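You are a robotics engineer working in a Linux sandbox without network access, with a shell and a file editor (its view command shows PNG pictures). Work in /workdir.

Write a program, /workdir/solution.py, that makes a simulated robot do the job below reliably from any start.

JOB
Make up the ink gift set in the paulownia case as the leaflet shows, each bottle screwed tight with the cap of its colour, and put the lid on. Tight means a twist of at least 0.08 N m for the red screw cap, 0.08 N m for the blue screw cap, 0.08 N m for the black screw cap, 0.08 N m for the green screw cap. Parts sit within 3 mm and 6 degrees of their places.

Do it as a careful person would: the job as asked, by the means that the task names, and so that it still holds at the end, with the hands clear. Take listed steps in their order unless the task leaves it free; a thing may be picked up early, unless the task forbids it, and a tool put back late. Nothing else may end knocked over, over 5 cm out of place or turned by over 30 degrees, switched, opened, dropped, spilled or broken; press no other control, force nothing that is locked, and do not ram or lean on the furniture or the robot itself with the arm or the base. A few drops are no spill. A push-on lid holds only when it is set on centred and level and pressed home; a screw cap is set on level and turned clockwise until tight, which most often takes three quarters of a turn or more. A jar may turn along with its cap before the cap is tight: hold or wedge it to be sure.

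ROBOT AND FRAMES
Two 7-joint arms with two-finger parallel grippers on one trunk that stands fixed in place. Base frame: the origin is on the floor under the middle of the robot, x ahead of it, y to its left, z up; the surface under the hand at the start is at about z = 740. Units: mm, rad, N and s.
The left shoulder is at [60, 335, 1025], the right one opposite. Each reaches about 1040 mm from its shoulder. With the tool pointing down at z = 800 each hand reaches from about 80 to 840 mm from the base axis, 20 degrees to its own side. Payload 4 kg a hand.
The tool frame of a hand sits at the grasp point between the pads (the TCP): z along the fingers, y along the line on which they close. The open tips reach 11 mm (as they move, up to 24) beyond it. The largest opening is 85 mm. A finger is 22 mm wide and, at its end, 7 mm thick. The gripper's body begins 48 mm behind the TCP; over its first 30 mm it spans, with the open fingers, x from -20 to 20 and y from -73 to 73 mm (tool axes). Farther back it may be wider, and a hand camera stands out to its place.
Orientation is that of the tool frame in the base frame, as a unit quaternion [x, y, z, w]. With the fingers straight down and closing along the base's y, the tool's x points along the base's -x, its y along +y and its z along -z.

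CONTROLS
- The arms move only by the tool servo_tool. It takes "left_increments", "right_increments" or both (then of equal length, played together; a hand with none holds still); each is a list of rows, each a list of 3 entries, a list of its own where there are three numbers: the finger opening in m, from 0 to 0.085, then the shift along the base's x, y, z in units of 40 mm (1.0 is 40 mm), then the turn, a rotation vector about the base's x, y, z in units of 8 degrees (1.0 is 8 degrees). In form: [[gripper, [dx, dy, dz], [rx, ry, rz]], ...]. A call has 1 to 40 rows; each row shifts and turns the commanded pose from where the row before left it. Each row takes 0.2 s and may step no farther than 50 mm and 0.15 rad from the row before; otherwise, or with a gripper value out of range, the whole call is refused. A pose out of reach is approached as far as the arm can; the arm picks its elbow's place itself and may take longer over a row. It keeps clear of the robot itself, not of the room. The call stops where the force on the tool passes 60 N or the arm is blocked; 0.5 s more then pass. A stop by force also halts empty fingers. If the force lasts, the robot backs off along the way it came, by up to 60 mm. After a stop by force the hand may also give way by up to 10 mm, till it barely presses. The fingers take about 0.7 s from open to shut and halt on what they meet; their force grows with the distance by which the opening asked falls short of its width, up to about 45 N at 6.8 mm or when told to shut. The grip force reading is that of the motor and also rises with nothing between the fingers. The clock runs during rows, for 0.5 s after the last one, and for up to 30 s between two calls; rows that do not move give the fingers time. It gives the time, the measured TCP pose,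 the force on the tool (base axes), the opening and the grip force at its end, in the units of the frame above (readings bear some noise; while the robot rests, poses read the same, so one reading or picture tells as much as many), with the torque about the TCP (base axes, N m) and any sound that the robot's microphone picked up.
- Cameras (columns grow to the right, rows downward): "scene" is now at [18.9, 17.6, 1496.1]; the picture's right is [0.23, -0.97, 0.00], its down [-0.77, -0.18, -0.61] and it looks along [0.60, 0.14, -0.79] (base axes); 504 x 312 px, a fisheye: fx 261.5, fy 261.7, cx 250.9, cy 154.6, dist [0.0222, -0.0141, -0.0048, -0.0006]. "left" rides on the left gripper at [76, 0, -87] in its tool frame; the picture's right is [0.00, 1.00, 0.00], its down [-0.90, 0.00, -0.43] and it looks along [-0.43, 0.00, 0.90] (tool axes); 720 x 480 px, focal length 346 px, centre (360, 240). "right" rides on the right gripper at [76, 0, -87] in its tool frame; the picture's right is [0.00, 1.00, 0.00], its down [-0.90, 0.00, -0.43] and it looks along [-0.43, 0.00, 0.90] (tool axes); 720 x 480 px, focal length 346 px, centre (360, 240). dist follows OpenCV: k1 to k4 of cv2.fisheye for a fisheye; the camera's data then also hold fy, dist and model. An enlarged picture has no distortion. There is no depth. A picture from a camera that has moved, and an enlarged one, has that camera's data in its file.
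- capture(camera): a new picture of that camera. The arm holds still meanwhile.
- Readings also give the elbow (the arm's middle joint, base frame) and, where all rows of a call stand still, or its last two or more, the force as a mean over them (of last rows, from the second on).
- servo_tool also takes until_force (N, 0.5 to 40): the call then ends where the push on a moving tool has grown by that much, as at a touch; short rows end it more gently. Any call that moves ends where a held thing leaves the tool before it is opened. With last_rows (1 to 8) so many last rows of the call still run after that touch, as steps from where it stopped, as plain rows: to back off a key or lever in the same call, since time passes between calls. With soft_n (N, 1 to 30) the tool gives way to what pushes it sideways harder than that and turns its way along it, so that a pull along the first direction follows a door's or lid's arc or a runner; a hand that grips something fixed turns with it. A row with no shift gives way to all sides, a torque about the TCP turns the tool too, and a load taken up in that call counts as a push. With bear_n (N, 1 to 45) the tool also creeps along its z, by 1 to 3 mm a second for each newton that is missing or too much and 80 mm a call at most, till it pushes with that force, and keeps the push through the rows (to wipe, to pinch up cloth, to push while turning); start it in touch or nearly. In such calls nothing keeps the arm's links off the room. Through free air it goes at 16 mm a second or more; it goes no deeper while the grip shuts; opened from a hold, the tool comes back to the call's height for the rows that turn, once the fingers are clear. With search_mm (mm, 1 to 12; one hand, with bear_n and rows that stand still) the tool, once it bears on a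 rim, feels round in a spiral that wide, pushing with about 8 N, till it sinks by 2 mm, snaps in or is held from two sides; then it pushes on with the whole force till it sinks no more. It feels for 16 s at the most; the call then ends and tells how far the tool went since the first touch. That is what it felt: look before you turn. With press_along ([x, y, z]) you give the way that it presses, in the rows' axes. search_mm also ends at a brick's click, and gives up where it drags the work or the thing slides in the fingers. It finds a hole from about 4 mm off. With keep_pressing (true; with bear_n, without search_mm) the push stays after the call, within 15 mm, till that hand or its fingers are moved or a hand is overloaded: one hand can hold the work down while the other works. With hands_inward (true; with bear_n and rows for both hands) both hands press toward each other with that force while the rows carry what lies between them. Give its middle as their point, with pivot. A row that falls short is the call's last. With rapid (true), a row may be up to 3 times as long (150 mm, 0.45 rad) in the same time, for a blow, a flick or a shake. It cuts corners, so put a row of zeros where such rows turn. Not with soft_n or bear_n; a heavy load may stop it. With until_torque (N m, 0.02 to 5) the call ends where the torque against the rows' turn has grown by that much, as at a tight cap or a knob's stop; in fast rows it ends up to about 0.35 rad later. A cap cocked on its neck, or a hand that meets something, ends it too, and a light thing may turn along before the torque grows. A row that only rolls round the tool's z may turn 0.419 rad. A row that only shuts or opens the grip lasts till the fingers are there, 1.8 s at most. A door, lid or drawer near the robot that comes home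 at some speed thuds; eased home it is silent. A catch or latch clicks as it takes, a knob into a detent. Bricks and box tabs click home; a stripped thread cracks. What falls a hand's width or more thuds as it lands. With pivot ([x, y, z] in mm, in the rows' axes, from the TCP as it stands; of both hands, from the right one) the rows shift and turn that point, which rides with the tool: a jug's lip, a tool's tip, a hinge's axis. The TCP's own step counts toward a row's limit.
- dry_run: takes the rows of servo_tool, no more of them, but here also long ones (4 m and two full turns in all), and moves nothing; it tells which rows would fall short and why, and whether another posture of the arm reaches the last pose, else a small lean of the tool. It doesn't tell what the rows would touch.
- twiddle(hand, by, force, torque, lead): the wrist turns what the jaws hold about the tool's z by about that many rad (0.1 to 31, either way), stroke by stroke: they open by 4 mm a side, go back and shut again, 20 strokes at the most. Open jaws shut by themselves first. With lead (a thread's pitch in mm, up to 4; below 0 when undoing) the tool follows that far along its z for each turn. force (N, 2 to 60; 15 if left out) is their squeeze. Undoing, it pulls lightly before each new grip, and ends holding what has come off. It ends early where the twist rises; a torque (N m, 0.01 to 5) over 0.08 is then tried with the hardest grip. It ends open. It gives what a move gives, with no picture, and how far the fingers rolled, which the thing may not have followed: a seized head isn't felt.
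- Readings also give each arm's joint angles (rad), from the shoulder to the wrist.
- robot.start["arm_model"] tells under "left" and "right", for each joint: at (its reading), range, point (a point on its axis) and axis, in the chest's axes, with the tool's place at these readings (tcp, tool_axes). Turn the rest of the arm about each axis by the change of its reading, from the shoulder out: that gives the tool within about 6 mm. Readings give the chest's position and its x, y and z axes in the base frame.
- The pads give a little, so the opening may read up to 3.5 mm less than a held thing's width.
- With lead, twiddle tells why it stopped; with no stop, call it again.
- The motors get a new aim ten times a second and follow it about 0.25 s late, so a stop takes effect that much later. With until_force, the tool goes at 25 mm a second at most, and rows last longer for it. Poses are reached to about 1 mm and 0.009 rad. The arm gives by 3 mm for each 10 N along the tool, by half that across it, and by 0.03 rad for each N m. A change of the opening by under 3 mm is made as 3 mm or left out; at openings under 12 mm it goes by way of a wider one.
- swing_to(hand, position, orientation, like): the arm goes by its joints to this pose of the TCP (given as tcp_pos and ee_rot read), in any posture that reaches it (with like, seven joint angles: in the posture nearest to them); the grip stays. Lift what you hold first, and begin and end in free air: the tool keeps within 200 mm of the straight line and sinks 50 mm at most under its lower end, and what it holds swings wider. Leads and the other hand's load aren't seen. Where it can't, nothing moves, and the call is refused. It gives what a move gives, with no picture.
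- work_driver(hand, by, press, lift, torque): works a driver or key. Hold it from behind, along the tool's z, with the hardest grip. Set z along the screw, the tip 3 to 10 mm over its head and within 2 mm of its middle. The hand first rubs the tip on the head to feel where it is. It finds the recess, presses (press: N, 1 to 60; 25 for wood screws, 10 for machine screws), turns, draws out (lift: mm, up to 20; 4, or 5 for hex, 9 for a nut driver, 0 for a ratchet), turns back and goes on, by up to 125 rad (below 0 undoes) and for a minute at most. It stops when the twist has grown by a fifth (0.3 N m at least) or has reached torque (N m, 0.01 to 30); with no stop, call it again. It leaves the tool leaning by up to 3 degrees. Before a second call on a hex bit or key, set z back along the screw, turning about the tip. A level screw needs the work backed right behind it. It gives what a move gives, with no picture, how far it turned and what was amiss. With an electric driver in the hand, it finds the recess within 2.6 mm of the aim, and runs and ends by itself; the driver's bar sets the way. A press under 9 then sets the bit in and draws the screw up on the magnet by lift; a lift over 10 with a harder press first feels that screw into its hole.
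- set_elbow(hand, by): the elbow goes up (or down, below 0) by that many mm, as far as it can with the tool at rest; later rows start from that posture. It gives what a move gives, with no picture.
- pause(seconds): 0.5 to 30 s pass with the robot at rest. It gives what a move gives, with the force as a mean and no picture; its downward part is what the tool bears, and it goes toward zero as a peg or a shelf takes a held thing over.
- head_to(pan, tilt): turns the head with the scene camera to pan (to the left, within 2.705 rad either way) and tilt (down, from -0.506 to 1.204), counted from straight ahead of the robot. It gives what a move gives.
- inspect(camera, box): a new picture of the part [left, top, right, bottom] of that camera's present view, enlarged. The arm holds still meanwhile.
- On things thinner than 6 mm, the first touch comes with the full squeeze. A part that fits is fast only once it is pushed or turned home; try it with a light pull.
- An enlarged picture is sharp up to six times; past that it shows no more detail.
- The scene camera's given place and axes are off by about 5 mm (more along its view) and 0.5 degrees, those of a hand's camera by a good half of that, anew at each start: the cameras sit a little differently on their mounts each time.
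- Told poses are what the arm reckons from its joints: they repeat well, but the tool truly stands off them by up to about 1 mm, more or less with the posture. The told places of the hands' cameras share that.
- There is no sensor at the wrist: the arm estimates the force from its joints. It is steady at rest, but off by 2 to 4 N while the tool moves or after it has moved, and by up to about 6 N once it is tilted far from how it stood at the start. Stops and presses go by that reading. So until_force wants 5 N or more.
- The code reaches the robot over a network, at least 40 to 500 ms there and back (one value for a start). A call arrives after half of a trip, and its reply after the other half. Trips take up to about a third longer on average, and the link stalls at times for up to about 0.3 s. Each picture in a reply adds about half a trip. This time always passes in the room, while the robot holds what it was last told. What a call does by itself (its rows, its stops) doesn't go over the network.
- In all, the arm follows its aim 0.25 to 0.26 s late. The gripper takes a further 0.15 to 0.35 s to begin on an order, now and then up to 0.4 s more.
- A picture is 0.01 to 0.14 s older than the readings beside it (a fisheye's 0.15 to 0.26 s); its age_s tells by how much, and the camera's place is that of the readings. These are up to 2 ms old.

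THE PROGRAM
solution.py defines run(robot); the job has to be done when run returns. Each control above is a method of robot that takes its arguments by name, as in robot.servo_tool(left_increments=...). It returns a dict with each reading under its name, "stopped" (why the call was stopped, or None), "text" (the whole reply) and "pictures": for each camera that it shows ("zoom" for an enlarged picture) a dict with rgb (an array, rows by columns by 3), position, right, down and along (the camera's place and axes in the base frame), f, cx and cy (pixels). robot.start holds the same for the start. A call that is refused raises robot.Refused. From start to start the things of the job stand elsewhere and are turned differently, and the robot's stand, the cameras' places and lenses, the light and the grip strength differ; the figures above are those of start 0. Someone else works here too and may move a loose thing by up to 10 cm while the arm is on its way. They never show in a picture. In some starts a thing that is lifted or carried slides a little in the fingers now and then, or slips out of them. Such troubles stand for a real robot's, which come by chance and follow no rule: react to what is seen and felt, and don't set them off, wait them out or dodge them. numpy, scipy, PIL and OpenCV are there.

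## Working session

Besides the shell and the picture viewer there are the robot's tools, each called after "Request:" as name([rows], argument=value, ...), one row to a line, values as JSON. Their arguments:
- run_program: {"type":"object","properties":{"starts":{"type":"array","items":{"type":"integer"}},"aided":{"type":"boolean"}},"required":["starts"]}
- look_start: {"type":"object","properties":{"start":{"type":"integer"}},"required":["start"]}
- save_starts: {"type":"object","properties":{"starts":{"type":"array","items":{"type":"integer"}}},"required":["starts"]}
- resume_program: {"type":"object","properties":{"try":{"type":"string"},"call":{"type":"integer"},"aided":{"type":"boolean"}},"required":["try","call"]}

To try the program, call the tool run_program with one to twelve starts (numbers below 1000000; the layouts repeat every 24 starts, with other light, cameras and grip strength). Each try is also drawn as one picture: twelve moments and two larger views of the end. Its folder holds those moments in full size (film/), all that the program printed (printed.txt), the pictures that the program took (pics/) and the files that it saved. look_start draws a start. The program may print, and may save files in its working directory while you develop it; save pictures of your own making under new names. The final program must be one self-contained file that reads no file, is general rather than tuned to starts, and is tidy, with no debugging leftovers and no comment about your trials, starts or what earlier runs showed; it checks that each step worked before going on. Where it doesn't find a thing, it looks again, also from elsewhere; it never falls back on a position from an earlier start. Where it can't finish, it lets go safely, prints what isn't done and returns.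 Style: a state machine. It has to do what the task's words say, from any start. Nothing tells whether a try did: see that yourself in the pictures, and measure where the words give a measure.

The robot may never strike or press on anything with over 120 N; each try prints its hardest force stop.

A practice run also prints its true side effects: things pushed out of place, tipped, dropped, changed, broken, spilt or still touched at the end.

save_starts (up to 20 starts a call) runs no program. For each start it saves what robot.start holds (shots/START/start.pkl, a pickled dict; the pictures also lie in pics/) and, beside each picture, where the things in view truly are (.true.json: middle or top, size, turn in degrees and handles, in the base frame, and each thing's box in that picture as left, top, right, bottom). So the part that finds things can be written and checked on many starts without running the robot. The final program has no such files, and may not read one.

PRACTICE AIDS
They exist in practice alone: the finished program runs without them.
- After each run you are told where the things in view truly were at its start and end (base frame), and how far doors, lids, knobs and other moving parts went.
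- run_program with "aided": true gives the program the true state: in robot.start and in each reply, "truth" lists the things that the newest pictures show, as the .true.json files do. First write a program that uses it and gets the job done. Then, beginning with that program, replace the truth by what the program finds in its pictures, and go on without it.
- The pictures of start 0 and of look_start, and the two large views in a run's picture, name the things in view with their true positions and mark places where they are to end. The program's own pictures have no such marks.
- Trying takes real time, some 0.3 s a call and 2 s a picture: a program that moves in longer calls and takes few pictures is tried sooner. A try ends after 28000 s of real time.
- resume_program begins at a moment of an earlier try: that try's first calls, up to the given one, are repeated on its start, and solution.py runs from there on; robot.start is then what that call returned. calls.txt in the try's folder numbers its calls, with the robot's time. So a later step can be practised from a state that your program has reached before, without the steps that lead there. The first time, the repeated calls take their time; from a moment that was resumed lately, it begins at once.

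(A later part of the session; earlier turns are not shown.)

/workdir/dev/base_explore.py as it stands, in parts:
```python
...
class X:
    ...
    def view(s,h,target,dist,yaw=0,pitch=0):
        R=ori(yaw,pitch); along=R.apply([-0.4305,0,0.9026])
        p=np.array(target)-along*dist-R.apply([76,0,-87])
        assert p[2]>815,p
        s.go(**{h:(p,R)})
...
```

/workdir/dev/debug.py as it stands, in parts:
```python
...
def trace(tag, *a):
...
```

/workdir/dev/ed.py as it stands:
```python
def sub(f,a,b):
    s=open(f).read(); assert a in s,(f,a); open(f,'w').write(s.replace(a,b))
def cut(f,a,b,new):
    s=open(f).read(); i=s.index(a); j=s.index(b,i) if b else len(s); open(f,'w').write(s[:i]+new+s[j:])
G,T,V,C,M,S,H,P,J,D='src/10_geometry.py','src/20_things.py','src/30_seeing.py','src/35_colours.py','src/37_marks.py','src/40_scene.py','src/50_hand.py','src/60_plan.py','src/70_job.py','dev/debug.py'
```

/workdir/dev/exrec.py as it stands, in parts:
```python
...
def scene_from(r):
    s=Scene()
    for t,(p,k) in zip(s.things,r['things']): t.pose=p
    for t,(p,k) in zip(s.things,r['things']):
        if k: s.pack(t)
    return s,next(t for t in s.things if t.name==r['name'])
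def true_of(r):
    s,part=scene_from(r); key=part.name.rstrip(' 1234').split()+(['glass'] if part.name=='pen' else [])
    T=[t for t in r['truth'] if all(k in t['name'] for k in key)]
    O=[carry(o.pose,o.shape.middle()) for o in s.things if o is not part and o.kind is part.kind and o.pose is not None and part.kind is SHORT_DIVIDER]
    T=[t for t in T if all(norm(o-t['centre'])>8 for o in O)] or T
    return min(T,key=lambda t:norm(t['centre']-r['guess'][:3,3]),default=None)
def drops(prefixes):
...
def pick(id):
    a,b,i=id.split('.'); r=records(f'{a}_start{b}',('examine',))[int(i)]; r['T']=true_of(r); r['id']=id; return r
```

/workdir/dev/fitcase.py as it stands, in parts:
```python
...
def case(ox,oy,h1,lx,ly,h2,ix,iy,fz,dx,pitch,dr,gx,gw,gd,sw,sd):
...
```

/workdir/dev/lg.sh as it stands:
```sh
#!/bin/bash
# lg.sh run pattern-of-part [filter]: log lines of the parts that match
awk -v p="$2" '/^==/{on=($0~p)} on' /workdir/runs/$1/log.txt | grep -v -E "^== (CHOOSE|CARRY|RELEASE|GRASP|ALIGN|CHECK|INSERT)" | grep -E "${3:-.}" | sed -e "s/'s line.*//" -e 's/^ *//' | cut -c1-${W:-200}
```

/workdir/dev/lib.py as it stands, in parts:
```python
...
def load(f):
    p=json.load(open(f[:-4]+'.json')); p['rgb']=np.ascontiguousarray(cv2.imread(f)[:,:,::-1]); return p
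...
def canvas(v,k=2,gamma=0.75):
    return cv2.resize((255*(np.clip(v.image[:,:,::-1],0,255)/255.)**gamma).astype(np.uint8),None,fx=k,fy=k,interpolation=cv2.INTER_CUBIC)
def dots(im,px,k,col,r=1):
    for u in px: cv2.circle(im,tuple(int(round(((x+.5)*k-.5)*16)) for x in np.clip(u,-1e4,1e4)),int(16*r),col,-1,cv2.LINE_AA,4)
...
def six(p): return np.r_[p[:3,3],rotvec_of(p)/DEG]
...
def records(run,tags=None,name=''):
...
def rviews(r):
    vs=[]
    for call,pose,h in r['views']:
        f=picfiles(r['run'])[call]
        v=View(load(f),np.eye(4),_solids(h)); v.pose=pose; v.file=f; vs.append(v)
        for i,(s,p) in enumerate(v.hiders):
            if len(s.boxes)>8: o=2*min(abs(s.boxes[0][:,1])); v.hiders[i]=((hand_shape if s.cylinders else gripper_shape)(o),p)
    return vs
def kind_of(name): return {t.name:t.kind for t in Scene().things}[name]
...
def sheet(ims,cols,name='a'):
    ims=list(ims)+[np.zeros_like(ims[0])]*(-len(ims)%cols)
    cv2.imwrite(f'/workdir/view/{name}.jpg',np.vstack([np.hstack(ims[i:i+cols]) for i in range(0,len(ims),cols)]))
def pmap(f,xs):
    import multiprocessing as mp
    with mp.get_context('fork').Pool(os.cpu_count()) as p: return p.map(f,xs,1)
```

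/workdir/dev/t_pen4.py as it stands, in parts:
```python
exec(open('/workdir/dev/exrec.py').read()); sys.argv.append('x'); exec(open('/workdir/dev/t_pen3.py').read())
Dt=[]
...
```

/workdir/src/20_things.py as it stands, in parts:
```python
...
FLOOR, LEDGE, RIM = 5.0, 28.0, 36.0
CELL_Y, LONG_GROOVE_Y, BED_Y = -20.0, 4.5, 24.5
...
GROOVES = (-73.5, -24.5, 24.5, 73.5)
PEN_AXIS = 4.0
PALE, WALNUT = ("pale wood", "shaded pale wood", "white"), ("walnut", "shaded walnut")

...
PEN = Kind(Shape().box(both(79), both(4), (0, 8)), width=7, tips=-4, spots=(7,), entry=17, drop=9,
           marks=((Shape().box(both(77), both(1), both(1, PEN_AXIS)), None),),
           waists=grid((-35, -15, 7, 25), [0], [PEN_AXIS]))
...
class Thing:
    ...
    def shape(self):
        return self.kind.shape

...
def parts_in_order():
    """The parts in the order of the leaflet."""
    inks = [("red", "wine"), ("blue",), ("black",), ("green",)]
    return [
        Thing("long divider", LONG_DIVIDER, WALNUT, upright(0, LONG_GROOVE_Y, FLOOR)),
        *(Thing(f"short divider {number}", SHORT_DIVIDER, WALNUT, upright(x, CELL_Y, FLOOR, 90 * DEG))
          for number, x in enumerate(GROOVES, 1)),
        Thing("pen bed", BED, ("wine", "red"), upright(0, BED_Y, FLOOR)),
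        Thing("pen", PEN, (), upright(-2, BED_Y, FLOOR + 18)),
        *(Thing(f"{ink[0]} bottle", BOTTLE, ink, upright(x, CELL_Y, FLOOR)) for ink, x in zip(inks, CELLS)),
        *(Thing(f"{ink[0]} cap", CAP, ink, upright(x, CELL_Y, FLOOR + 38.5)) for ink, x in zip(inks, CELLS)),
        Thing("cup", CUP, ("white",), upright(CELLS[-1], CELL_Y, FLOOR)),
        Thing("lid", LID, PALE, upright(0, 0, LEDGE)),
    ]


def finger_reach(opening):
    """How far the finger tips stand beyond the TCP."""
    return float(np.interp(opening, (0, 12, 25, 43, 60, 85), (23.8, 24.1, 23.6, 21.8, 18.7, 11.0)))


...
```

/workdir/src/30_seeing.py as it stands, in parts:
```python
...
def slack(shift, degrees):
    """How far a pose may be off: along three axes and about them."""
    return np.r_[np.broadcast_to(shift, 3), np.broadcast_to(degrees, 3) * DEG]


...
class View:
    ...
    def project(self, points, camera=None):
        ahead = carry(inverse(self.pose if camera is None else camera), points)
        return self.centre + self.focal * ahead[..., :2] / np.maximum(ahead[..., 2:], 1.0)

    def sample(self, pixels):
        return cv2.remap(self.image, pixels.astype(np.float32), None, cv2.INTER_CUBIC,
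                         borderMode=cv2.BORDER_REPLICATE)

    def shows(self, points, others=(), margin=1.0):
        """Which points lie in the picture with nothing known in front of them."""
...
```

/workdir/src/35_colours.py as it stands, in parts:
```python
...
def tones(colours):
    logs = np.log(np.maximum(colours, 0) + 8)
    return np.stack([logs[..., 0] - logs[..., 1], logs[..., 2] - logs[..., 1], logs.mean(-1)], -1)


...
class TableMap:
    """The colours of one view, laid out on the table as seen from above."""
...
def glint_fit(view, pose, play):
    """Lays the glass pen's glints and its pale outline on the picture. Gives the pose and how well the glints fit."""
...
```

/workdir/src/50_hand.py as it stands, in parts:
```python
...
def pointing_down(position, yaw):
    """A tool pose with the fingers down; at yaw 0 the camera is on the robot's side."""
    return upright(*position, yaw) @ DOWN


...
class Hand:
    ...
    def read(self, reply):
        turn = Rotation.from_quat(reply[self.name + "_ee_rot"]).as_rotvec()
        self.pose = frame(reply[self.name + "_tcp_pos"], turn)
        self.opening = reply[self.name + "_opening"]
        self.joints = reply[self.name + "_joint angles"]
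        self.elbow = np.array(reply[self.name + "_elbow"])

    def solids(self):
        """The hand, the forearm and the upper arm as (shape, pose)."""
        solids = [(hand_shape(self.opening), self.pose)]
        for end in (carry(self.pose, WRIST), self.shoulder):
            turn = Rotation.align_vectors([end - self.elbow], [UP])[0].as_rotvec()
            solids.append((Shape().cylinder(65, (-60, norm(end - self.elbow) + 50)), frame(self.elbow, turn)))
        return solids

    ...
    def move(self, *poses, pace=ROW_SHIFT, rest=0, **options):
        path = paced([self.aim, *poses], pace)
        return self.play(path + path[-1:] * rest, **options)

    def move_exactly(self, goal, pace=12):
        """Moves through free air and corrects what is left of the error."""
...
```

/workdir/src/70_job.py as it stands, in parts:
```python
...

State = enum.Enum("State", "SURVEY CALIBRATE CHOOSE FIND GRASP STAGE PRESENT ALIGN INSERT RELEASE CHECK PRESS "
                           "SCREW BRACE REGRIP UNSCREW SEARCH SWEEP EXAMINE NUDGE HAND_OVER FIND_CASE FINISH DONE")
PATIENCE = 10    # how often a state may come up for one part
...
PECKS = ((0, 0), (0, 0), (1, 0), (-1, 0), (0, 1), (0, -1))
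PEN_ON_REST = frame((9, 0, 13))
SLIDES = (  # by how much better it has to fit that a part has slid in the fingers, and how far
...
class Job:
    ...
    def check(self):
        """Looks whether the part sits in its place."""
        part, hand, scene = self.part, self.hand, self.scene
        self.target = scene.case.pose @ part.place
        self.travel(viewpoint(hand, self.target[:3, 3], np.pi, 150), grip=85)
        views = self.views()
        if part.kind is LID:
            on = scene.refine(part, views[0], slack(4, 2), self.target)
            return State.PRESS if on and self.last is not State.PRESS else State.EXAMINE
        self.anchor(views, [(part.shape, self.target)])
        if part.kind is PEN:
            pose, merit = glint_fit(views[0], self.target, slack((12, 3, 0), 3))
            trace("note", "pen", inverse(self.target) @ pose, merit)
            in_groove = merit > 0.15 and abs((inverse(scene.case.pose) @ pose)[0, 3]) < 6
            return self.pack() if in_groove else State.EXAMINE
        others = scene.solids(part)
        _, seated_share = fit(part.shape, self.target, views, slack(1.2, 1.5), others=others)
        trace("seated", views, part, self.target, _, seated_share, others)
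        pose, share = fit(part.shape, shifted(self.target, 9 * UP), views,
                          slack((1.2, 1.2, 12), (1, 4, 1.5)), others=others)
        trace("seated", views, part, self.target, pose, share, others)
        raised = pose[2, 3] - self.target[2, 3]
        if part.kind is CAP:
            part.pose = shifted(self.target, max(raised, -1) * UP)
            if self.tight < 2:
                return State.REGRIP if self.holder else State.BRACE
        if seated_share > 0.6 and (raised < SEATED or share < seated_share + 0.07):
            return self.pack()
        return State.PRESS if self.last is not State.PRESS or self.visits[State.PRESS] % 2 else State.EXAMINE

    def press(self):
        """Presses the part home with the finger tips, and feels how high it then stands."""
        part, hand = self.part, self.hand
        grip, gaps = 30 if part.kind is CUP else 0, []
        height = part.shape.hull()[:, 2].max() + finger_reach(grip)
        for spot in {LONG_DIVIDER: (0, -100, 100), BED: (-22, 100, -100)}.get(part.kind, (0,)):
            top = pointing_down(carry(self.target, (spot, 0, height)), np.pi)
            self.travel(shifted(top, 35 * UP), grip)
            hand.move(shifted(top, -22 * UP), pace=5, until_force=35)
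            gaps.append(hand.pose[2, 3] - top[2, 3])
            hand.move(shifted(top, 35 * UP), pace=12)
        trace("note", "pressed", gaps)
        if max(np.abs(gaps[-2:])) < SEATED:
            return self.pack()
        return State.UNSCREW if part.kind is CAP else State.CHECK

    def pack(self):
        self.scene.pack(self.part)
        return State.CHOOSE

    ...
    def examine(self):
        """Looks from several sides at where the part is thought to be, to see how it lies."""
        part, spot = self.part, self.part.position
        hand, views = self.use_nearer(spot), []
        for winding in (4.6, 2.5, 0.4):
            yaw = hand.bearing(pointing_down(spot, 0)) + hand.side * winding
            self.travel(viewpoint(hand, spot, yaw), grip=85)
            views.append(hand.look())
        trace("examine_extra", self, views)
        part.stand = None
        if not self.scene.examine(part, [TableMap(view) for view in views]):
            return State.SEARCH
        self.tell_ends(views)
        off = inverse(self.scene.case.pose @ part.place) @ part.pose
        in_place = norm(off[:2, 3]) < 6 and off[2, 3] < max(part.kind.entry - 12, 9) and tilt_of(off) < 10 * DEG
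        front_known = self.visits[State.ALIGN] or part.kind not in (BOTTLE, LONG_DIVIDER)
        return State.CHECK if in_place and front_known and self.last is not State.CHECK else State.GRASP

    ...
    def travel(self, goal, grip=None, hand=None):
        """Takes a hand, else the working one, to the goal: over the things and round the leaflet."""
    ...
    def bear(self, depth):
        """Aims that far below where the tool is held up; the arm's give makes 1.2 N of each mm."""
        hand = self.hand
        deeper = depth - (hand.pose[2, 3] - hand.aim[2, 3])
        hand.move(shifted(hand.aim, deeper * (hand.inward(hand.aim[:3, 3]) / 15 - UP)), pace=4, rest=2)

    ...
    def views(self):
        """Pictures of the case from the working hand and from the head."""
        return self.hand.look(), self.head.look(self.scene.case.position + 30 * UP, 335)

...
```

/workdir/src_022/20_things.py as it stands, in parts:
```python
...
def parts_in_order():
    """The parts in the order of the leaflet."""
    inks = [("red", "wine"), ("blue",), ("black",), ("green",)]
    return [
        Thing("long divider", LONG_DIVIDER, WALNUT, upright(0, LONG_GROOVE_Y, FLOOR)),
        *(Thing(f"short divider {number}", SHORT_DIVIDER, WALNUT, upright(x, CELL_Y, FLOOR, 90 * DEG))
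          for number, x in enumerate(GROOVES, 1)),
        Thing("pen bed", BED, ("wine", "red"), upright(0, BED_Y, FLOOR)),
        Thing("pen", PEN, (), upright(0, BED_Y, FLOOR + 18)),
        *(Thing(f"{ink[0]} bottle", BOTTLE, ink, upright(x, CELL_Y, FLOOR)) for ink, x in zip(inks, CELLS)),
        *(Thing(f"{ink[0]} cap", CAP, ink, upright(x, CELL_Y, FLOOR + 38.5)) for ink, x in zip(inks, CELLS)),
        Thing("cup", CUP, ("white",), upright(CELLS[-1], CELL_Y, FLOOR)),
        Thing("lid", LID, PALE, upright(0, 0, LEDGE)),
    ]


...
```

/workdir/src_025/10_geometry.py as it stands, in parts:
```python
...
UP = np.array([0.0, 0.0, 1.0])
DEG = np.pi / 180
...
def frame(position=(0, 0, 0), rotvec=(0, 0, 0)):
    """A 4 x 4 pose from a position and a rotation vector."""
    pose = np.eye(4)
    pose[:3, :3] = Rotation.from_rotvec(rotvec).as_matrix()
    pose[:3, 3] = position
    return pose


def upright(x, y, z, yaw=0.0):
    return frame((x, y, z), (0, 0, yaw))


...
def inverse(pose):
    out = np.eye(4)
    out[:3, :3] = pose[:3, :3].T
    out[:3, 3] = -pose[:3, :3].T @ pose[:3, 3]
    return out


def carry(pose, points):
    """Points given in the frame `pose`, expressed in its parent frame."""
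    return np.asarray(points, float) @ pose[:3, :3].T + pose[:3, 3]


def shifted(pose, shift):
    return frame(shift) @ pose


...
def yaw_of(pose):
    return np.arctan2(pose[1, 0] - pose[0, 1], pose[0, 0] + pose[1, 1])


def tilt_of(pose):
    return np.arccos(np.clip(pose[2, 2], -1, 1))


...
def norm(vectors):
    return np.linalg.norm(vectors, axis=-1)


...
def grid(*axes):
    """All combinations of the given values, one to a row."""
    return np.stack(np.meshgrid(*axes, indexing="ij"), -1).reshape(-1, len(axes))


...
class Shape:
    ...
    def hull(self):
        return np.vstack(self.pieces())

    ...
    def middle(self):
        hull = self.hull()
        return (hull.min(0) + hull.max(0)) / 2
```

```bash
cd /workdir && export OMP_NUM_THREADS=1 OPENBLAS_NUM_THREADS=1 && cat > dev/t_pen.py <<'E'
exec(open('/workdir/dev/exrec.py').read())
ims=[]
for k in sys.argv[1:]:
    R=records(f'026_start{k}',('examine',)); R=[r for r in R if r['name']=='pen']
    for n,r in enumerate(R[:6]):
        T=true_of(r); s,part=scene_from(r); vs=rviews(r)[:3]; ok=s.examine(part,[TableMap(v) for v in vs]); c=carry(part.pose,part.shape.middle())
        off=inverse(s.case.pose@part.place)@part.pose
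        print(k,n,ok,'true',T and T['centre'],'err',T and c-T['centre'],'off place',six(off))
        if n in(0,1):
            v=vs[1]; im=canvas(v,1); dots(im,v.project(carry(part.pose,[(-79,0,4),(81,0,4),(85,0,4)])),1,(0,255,0),2)
            u,w=v.project(c).astype(int); im=np.pad(im,((200,200),(250,250),(0,0)))[w+200-130:w+200+130,u+250-190:u+250+190].copy(); cv2.putText(im,f'{k}.{n}',(3,16),0,.6,(0,255,255),2); ims.append(im)
sheet(ims,4,'pens26')
E
python3 dev/t_pen.py 38 41 42 46; ls -la view/pens26*; grep -h "nudge" runs/026_start4[126]/log.txt | cut -c1-120
```

```text
38 0 True true [587.0, -10.0, 773.0] err [-0.44 -1.1   3.51] off place [12.45 12.95  9.51  0.    0.   -1.7 ]
38 1 True true [581.0, -8.0, 767.0] err [ 0.22 -0.92  3.55] off place [10.29  7.6   3.55  0.    0.   -5.58]
38 2 True true [581.0, -8.0, 767.0] err [ 0.26 -0.34  2.38] off place [ 9.71  7.64  2.38  0.    0.   -5.42]
38 3 True true [581.0, -8.0, 767.0] err [ 0.15 -0.48  3.49] off place [ 9.85  7.53  3.49  0.    0.   -5.89]
38 4 True true [581.0, -8.0, 767.0] err [ 0.06 -0.97  3.09] off place [10.34  7.44  3.09  0.    0.   -5.53]
38 5 True true [581.0, -8.0, 767.0] err [ 0.14 -0.83  2.56] off place [10.2   7.53  2.56  0.    0.   -5.47]
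41 0 True true [580.0, -3.0, 773.0] err [-0.7   0.11  1.29] off place [ 4.76  8.22  7.29  0.    0.   -1.08]
41 1 True true [580.0, 16.0, 773.0] err [-0.63  1.57  0.19] off place [-15.69   8.67   6.19   0.     0.    -0.67]
41 2 True true [580.0, 37.0, 773.0] err [-0.69  1.43  1.19] off place [-36.55   9.     7.19   0.     0.     1.12]
41 3 True true [578.0, 59.0, 773.0] err [-0.09  1.27  0.76] off place [-58.41   8.01   6.76   0.     0.     0.42]
41 4 True true [577.0, 79.0, 773.0] err [-0.61  1.97  1.16] off place [-79.14   6.87   7.16   0.     0.     2.61]
41 5 True true [573.0, 54.0, 773.0] err [-0.51  1.26 -0.53] off place [-53.51   2.49   5.47   0.     0.     2.06]
42 0 True true [630.0, 17.0, 773.0] err [-2.08  8.63 -1.13] off place [-24.28   8.54   4.87   0.     0.     1.29]
42 1 True true [632.0, 25.0, 772.0] err [-2.88 14.18  0.96] off place [-37.79  10.09   5.96   0.     0.     3.09]
42 2 True true [633.0, 28.0, 772.0] err [-2.11 14.06  1.16] off place [-40.63  11.93   6.16   0.     0.     3.43]
42 3 True true [633.0, 28.0, 772.0] err [-2.88 15.62  0.43] off place [-42.21  11.2    5.43   0.     0.     3.42]
42 4 True true [633.0, 28.0, 772.0] err [-2.91 15.54  0.94] off place [-42.13  11.17   5.94   0.     0.     3.39]
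42 5 True true [633.0, 28.0, 772.0] err [-2.4   9.37 -1.07] off place [-35.95  11.52   3.93   0.     0.     3.46]
46 0 True true [669.0, -17.0, 748.0] err [-0.82  0.11  1.45] off place [ 19.32  43.97 -17.55   0.     0.     1.92]
46 1 True true [669.0, -17.0, 748.0] err [-1.64 -0.74  2.97] off place [ 20.16  43.15 -16.03   0.     0.     4.17]
46 2 True true [669.0, -17.0, 748.0] err [-1.65 -0.61  2.24] off place [ 20.04  43.14 -16.76   0.     0.     4.1 ]
46 3 True true [669.0, -18.0, 748.0] err [-1.15  0.97  2.09] off place [ 19.45  43.64 -16.91   0.     0.     2.95]
46 4 True true [669.0, -18.0, 748.0] err [-1.18 -1.05  1.36] off place [ 21.47  43.61 -17.64   0.     0.     3.35]
46 5 True true [668.0, -19.0, 748.0] err [-0.33  0.17  1.8 ] off place [ 21.25  43.46 -17.2    0.     0.     3.98]
-rw-r--r-- 1 agent agent 205876 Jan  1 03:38 view/pens26.jpg
   nudge left [571.0 -97.6 796.1 -179.8 7.87 0.00] [2.62 29.9 0.00]
   nudge left [571.7 -77.2 795.0 -179.9 7.23 0.00] [2.41 29.9 0.00]
   nudge left [574.9 -56.8 796.0 180.0 3.44 -0.00] [-1.15 30.0 0.00]
   nudge left [572.1 -34.6 795.6 -179.9 5.52 0.00] [1.84 29.9 0.00]
   nudge left [586.8 174.9 796.0 9.93 179.7 -0.00] [-3.30 -29.8 0.00]
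   nudge left [570.9 -38.3 797.0 -180.0 1.46 0.00] [0.49 30.0 0.00]
   nudge left [697.9 138.1 765.8 160.6 81.3 -0.00] [-24.2 17.8 0.00]
   nudge left [624.5 -69.6 793.7 179.9 4.32 -0.00] [-1.44 30.0 0.00]
   nudge left [620.1 -54.9 794.8 -179.8 8.56 0.00] [2.85 29.9 0.00]
   nudge left [622.7 -53.0 795.0 -180.0 0.17 0.00] [0.06 30.0 0.00]
   nudge left [621.9 -51.4 794.2 -180.0 0.19 0.00] [0.06 30.0 0.00]
   nudge left [621.8 -51.5 794.7 -180.0 0.24 0.00] [0.08 30.0 0.00]
   nudge left [696.1 256.8 765.8 2.75 180.0 -0.00] [-0.92 -30.0 -0.00]
   nudge left [693.7 236.1 765.8 3.59 180.0 -0.00] [-1.20 -30.0 -0.00]
   nudge left [673.6 78.0 771.2 5.13 179.9 -0.00] [-2.28 -39.9 0.00]
   nudge left [669.0 77.3 772.8 1.60 180.0 -0.00] [-0.71 -40.0 0.00]
   nudge left [669.2 77.4 772.0 1.72 180.0 -0.00] [-0.76 -40.0 0.00]
   nudge left [671.6 77.9 771.9 3.52 180.0 -0.00] [-1.56 -40.0 0.00]
   nudge left [670.9 76.0 771.2 2.89 180.0 -0.00] [-1.28 -40.0 0.00]
   nudge left [669.7 76.2 771.6 1.90 180.0 -0.00] [-0.85 -40.0 0.00]
   nudge left [669.1 75.0 771.4 1.91 180.0 -0.00] [-0.85 -40.0 0.00]
   nudge left [666.6 75.6 771.1 -0.20 180.0 0.00] [0.09 -40.0 0.00]
```

View /workdir/view/pens26.jpg

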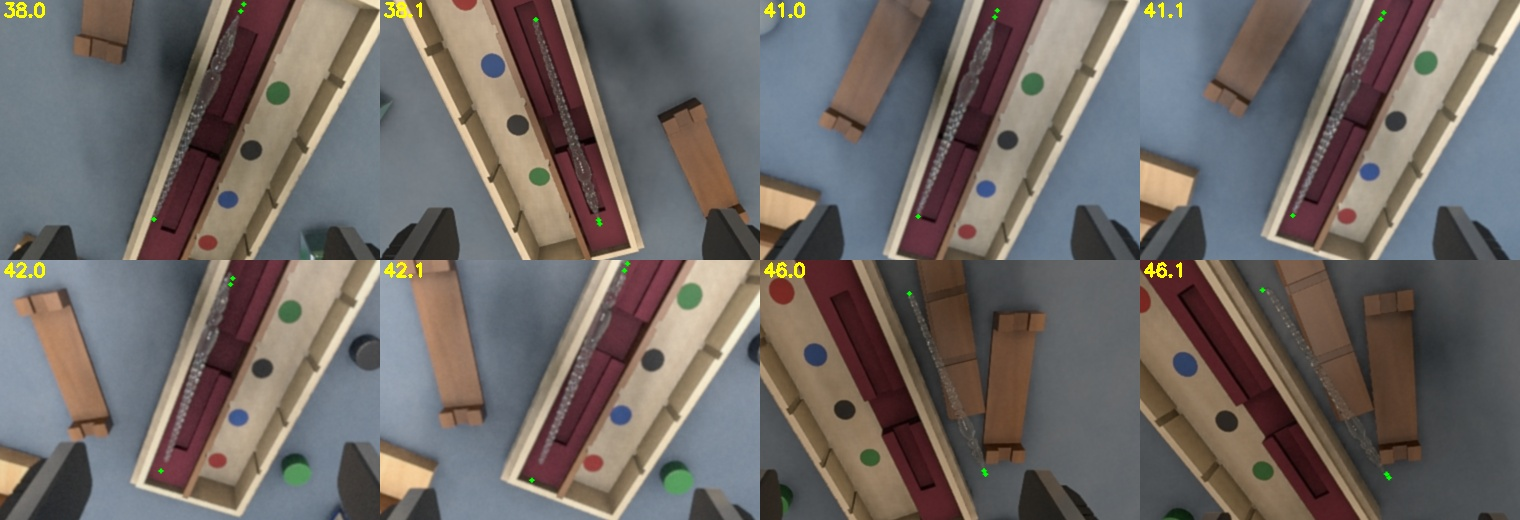

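```bash
cd /workdir; W=150 dev/lg.sh 026_start46 "pen call" | grep -v -E "^(rough|anchor|register|ends|inhand|dip|seated|locate|examine)" | sed -n 8,24p; echo; W=150 dev/lg.sh 026_start46 "long divider" | grep -v -E "^(rough|anchor|register|ends|inhand|dip|seated|locate|examine)" | sed -n 8,32p; echo;  W=150 dev/lg.sh 026_start38 "pen call" | grep -v -E "^(rough|anchor|register|ends|inhand|dip|seated|locate|examine)" | sed -n 8,20p
```

```text
== EXAMINE pen call 310 t 810
TRUTH flocked pen bed [624.0, -1.0, 757.0] -90.00 0
TRUTH gift glass pen [669.0, -17.0, 748.0] -178.00 88
== NUDGE pen call 326 t 836
nudge left [673.6 78.0 771.2 5.13 179.9 -0.00] [-2.28 -39.9 0.00]
== EXAMINE pen call 335 t 882
TRUTH flocked pen bed [624.0, -1.0, 757.0] -90.00 0
TRUTH gift glass pen [669.0, -17.0, 748.0] -177.00 88
== NUDGE pen call 352 t 911
nudge left [669.0 77.3 772.8 1.60 180.0 -0.00] [-0.71 -40.0 0.00]
== EXAMINE pen call 360 t 951
TRUTH flocked pen bed [624.0, -1.0, 757.0] -90.00 0
TRUTH gift glass pen [669.0, -17.0, 748.0] -177.00 88
== NUDGE pen call 378 t 982
nudge left [669.2 77.4 772.0 1.72 180.0 -0.00] [-0.76 -40.0 0.00]
== EXAMINE pen call 387 t 1027
TRUTH flocked pen bed [624.0, -1.0, 757.0] -90.00 0

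SLIP [653.0 76.4 812.2 0.50 -0.41 -90.3]
== EXAMINE long divider call 65 t 140
TRUTH long divider [692.0, 117.0, 743.0] -97.00 90
== NUDGE long divider call 81 t 167
nudge left [696.1 256.8 765.8 2.75 180.0 -0.00] [-0.92 -30.0 -0.00]
== EXAMINE long divider call 87 t 207
TRUTH long divider [690.0, 97.0, 743.0] -97.00 90
grasp left [695.7 146.6 764.0] 83.08 [-0.00 0.00 0.00] False
refine [-0.06 0.02 0.23 -0.00 0.03 0.00] 0.97 T:[-0.02 0.96 -0.33] yaw 0.0 tilt 90 d027
stopped in row 1 (left hand): the held thing left the tool; the commanded pose is now the measured one
NOT TAKEN 23.20 [1.90 -1.20 -1.50] [-1.24 0.55 4.82 -0.08 0.09 0.05]
== SEARCH long divider call 114 t 283
slots 0.48 0.90 0.88 0.84 0.85
== FIND long divider call 122 t 294
refine [-1.42 5.16 0.14 -0.00 0.00 -0.00] 0.48 T:[51.4 -28.2 0.16] yaw -90.2 tilt 0 d028
== SEARCH long divider call 125 t 314
slots 0.44 0.65 0.63 0.74 0.59
spot 3.38 3.37 3.20 3.19 3.09 3.00 2.91 2.75 [671.6 96.7 755.1 72.3 64.4 64.4]
== EXAMINE long divider call 133 t 326
TRUTH long divider [697.0, 96.0, 743.0] -97.00 90
grasp left [691.0 55.5 766.0] -97.44 [-0.00 -18.0 0.00] False
refine [-0.45 0.05 -0.22 -0.00 -0.09 0.00] 0.99 T:[-0.83 1.07 -0.40] yaw -0.3 tilt 90 d040
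NOT TAKEN 38.00 [-1.80 1.60 0.00] [-0.12 0.11 0.22 -0.14 -0.21 0.14]
== NUDGE long divider call 160 t 431
nudge left [693.7 236.1 765.8 3.59 180.0 -0.00] [-1.20 -30.0 -0.00]

== EXAMINE pen call 206 t 425
TRUTH flocked pen bed [575.0, -1.0, 757.0] -90.00 0
TRUTH gift glass pen [587.0, -10.0, 773.0] 176.00 88
grasp left [587.7 23.9 797.5] 88.08 [-0.00 0.00 -0.00] False
refine [0.00 0.00 0.00 0.00 0.00 0.00] 0.36 T:[-0.44 -1.10 3.51] yaw 92.1 tilt 88 d094
NOT TAKEN 0.00 [0.00 -0.50 2.50] [-0.36 0.58 2.09 -0.00 0.00 0.14]
== EXAMINE pen call 233 t 496
TRUTH flocked pen bed [581.0, -1.0, 757.0] -93.00 0
TRUTH gift glass pen [581.0, -8.0, 767.0] 175.00 88
== NUDGE pen call 253 t 531
== SEARCH pen call 253 t 531
slots 0.90 0.93 0.93 0.91
spot 0.34 0.34 0.33 0.33 0.33 0.33 0.32 0.31 [587.1 -9.87 766.5 -70.9 -66.7 66.7]
```

```bash
cd /workdir && export OMP_NUM_THREADS=1 OPENBLAS_NUM_THREADS=1 && grep -h -A14 "== CHECK .*divider" runs/02[2346]*/log.txt | grep "seated" | grep -o "tilt [0-9]*" | awk 'NR%2' | sort | uniq -c; grep -h -A14 "== CHECK .*divider" runs/023*/log.txt | grep "seated" | grep -o "tilt [0-9]*" | awk 'NR%2' | sort | uniq -c; cat > dev/t_foot.py <<'E'
exec(open('/workdir/dev/exrec.py').read())
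ims=[]
for run in sorted(glob.glob('/workdir/runs/024*')):
    for r in records(os.path.basename(run),('refine',),'divider'):
        if tilt_of(r['pose'])<60*DEG or r['pose'][2,3]>790: continue
        v=rviews(r)[0]; half=122 if 'long' in r['name'] else 24; y=2.5*np.sign(carry(inverse(r['pose']),v.eye)[1])
        xs=np.r_[np.arange(-half-6,-half+24,.2),np.arange(half-24,half+6,.2)][:300]; X,Z=np.meshgrid(xs,np.arange(36,-6,-.2))
        im=v.sample(v.project(carry(r['pose'],np.stack([X,X*0+y,Z],-1))))
        im=(255*(np.clip(im[...,::-1],0,255)/255)**.7).astype(np.uint8).copy(); cv2.putText(im,run[-2:]+r['name'][:5],(3,12),0,.45,(0,255,255)); ims.append(im)
print(len(ims)); sheet(ims[:15],5,'feet')
E
python3 dev/t_foot.py
```

```text
    171 tilt 0
      7 tilt 180
     60 tilt 0
10
```

View /workdir/view/feet.jpg

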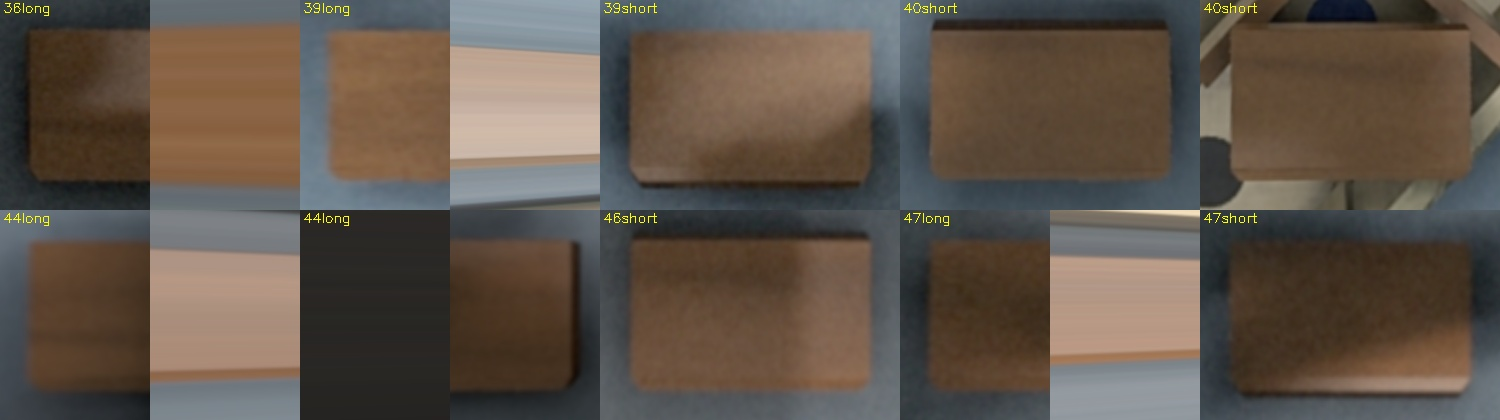

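```bash
cd /workdir && export OMP_NUM_THREADS=1 OPENBLAS_NUM_THREADS=1 && cat > dev/t_foot0.py <<'E'
exec(open('/workdir/dev/exrec.py').read())
def one(r):
    s,part=scene_from(r); vs=rviews(r)[:3]; ok=s.examine(part,[TableMap(v) for v in vs])
    return r['id'],r['name'],ok,part.pose,r['T']
out=pmap(one,[r for r in drops(['019','022','023','024','026']) if 'divider' in r['name']])
pickle.dump(out,open('/workdir/dev/feet.pkl','wb')); print(len(out))
E
time python3 dev/t_foot0.py; cat > dev/t_foot.py <<'E'
exec(open('/workdir/dev/exrec.py').read())
def foot_evidence(view, shape, pose):
    half=shape.hull()[:,0].max(); face=np.copysign(2.5,carry(inverse(pose),view.eye)[1]); ev=0
    for end in (-1,1):
        P=[]
        for z,up in ((0,1),(30,-1)):
            ins=grid(np.arange(-1,6,.5),np.arange(-1,6,.5))
            P.append(carry(pose,np.c_[end*(half-ins[:,0]),0*ins[:,0]+face,z+up*ins[:,1]]))
        P=np.array(P)
        if not view.shows(P.reshape(-1,3)).all(): continue
        t=tones(view.sample(view.project(P))); t=(t[...,0]-t[...,1]).reshape(2,14,14)
        lack=(np.minimum(t[:,:6,10:].mean(2)[:,:,None],t[:,10:,:6].mean(1)[:,None,:])-t[:,:6,:6]).mean((1,2))
        ev+=lack[0]-lack[1]
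    return ev
ims=[]
for id,name,ok,pose,T in pickle.load(open('/workdir/dev/feet.pkl','rb')):
    r=pick(id); vs=rviews(r)[:3]; half=122 if 'long' in name else 24; sh=kind_of(name).shape
    if not ok or norm(carry(pose,sh.middle())-T['centre'])>4: print(id,'bad'); continue
    xs=np.r_[np.arange(-half-5,-half+9.9,.25),np.arange(half-10,half+4.9,.25)]; X,Z=np.meshgrid(xs,np.arange(37,-5,-.25)); acc=0;w=0
    for v in vs:
        y=2.5*np.sign(carry(inverse(pose),v.eye)[1]); Pt=carry(pose,np.stack([X,X*0+y,Z],-1)); s=v.shows(Pt.reshape(-1,3)).reshape(X.shape)[...,None]
        acc=acc+s*v.sample(v.project(Pt)); w=w+s
    im=(255*(np.clip((acc/np.maximum(w,1))[...,::-1],0,255)/255)**.7).astype(np.uint8).copy()
    e=[foot_evidence(v,sh,pose) for v in vs]
    cv2.putText(im,'%d %.0f/%d %+.0f'%(len(ims),tilt_of(pose)/DEG,T['tilt'],100*sum(e)),(1,12),0,.42,(0,255,255)); ims.append(im)
sheet(ims,13,'feet')
E
python3 dev/t_foot.py
```

```text
Still running in the background as job /tmp/bash_jobs.1000/15a5dcb36647 (pid 12669).
```

View /workdir/view/feet.jpg

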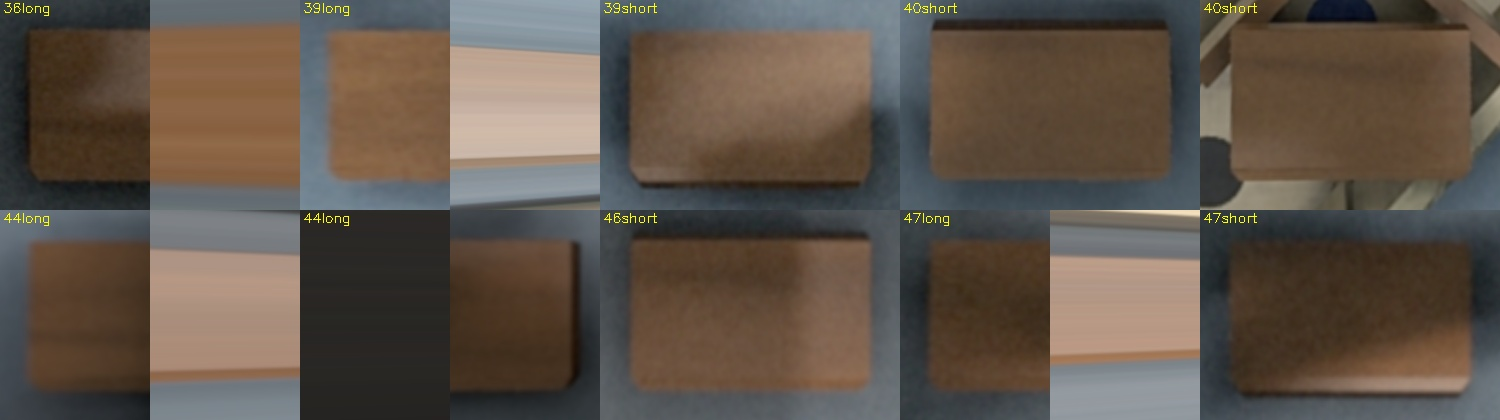

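```bash
cd /workdir; cat /tmp/bash_jobs.1000/15a5dcb36647/std*; ps aux --sort=-%cpu | head -5 | cut -c1-170; sed -n '/def pmap/,/^def [a-oq-z]/p' dev/lib.py | head -12; free -m | head -2
```

```text
USER       PID %CPU %MEM    VSZ   RSS TTY      STAT START   TIME COMMAND
root         1  0.5  0.3  66228 14212 ?        S<Ll  2026   6:10 /process_api --firecracker-init --addr 0.0.0.0:2024 --max-ws-buffer-size 32768 --block-local-connections 
def pmap(f,xs):
    import multiprocessing as mp
    with mp.get_context('fork').Pool(os.cpu_count()) as p: return p.map(f,xs,1)
               total        used        free      shared  buff/cache   available
Mem:            3984         942        2764          13         568        3042
```

```bash
cd /workdir && python3 - <<'E'
exec(open('dev/ed.py').read())
sub(J,'''State = enum.Enum("State", "SURVEY CALIBRATE CHOOSE FIND GRASP STAGE PRESENT ALIGN INSERT RELEASE CHECK PRESS "
                           "SCREW BRACE REGRIP UNSCREW SEARCH SWEEP EXAMINE NUDGE HAND_OVER FIND_CASE FINISH DONE")''',
'''State = enum.Enum("State", "SURVEY CALIBRATE CHOOSE FIND "
                           "GRASP STAGE PRESENT ALIGN INSERT RELEASE CHECK PRESS COAX "
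                           "SCREW BRACE REGRIP UNSCREW "
                           "SEARCH SWEEP EXAMINE NUDGE HAND_OVER FIND_CASE FINISH DONE")''')
sub(J,"PEN_ON_REST = frame((9, 0, 13))","PEN_ON_REST = frame((10, 0, 13))\nPEN_ON_BED = (45, 14, 12)  # how far off its place the pen can be while it lies on its bed")
cut(J,'''            pose, merit = glint_fit(views[0], self.target, slack((12, 3, 0), 3))''','''        others = scene.solids(part)
        _, seated_share''','''            return self.check_pen(views[0])
''')
sub(J,'''    def press(self):''','''    def check_pen(self, view):
        pose, merit = glint_fit(view, self.target, slack(PEN_ON_BED, 7))
        trace("note", "pen", inverse(self.target) @ pose, merit)
        trace("truth")
        if merit < 0.15:
            return State.EXAMINE
        self.part.pose, off = pose, inverse(self.target) @ pose
        limits = (2.2 if self.visits[State.COAX] < 2 else 3, 3, 3.5 * DEG)
        return self.pack() if (np.abs([*off[:2, 3], yaw_of(off)]) < limits).all() else State.COAX

    def press(self):''')
sub(J,'''    def pack(self):''','''    def coax(self):
        """Slides the pen along its bed under the finger tips, and rolls it into the groove if it lies beside it."""
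        hand, belly = self.hand, carry(self.part.pose, PEN_BELLY)
        along, aside, _ = carry(inverse(self.target), belly) - PEN_BELLY
        top = pointing_down(belly + finger_reach(0) * UP, yaw_of(self.target) - np.pi / 2)
        self.travel(shifted(top, 35 * UP), grip=0)
        hand.move_exactly(shifted(top, 12 * UP))
        hand.move(shifted(top, -UP), pace=3, rest=2)
        trace("note", "on pen", hand.pose[2, 3] - top[2, 3], hand.force)
        self.bear(3)
        trace("note", "on pen", hand.pose[2, 3] - top[2, 3], hand.force)
        slid = shifted(hand.aim, -along * self.target[:3, 0])
        hand.move(slid, shifted(slid, -2 * aside * (abs(aside) > 3) * self.target[:3, 1]), pace=2, rest=2)
        hand.move(shifted(hand.aim, 30 * UP), pace=12)
        return State.CHECK

    def pack(self):''')
sub(J,'''        in_place = norm(off[:2, 3]) < 6 and off[2, 3] < max(part.kind.entry - 12, 9) and tilt_of(off) < 10 * DEG
''','''        limits = PEN_ON_BED if part.kind is PEN else (5, 5, max(part.kind.entry - 12, 9))
        in_place = (np.abs(off[:3, 3]) < limits).all() and tilt_of(off) < 10 * DEG
''')
sub(T,"PEN_AXIS = 4.0\n","PEN_AXIS, PEN_BELLY = 4.0, (30, 0, 9)\n")
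sub(T,"upright(-2, BED_Y, FLOOR + 18)","upright(0, BED_Y, FLOOR + 18)")
E
sleep 200; cat /tmp/bash_jobs.1000/15a5dcb36647/std*; ls /tmp/bash_jobs.1000/15a5dcb36647/
```

```text
real	26m37.502s
user	51m5.799s
sys	0m8.030s
91
022.27.1 bad
pid
rc
stderr
stdout
waiter
```

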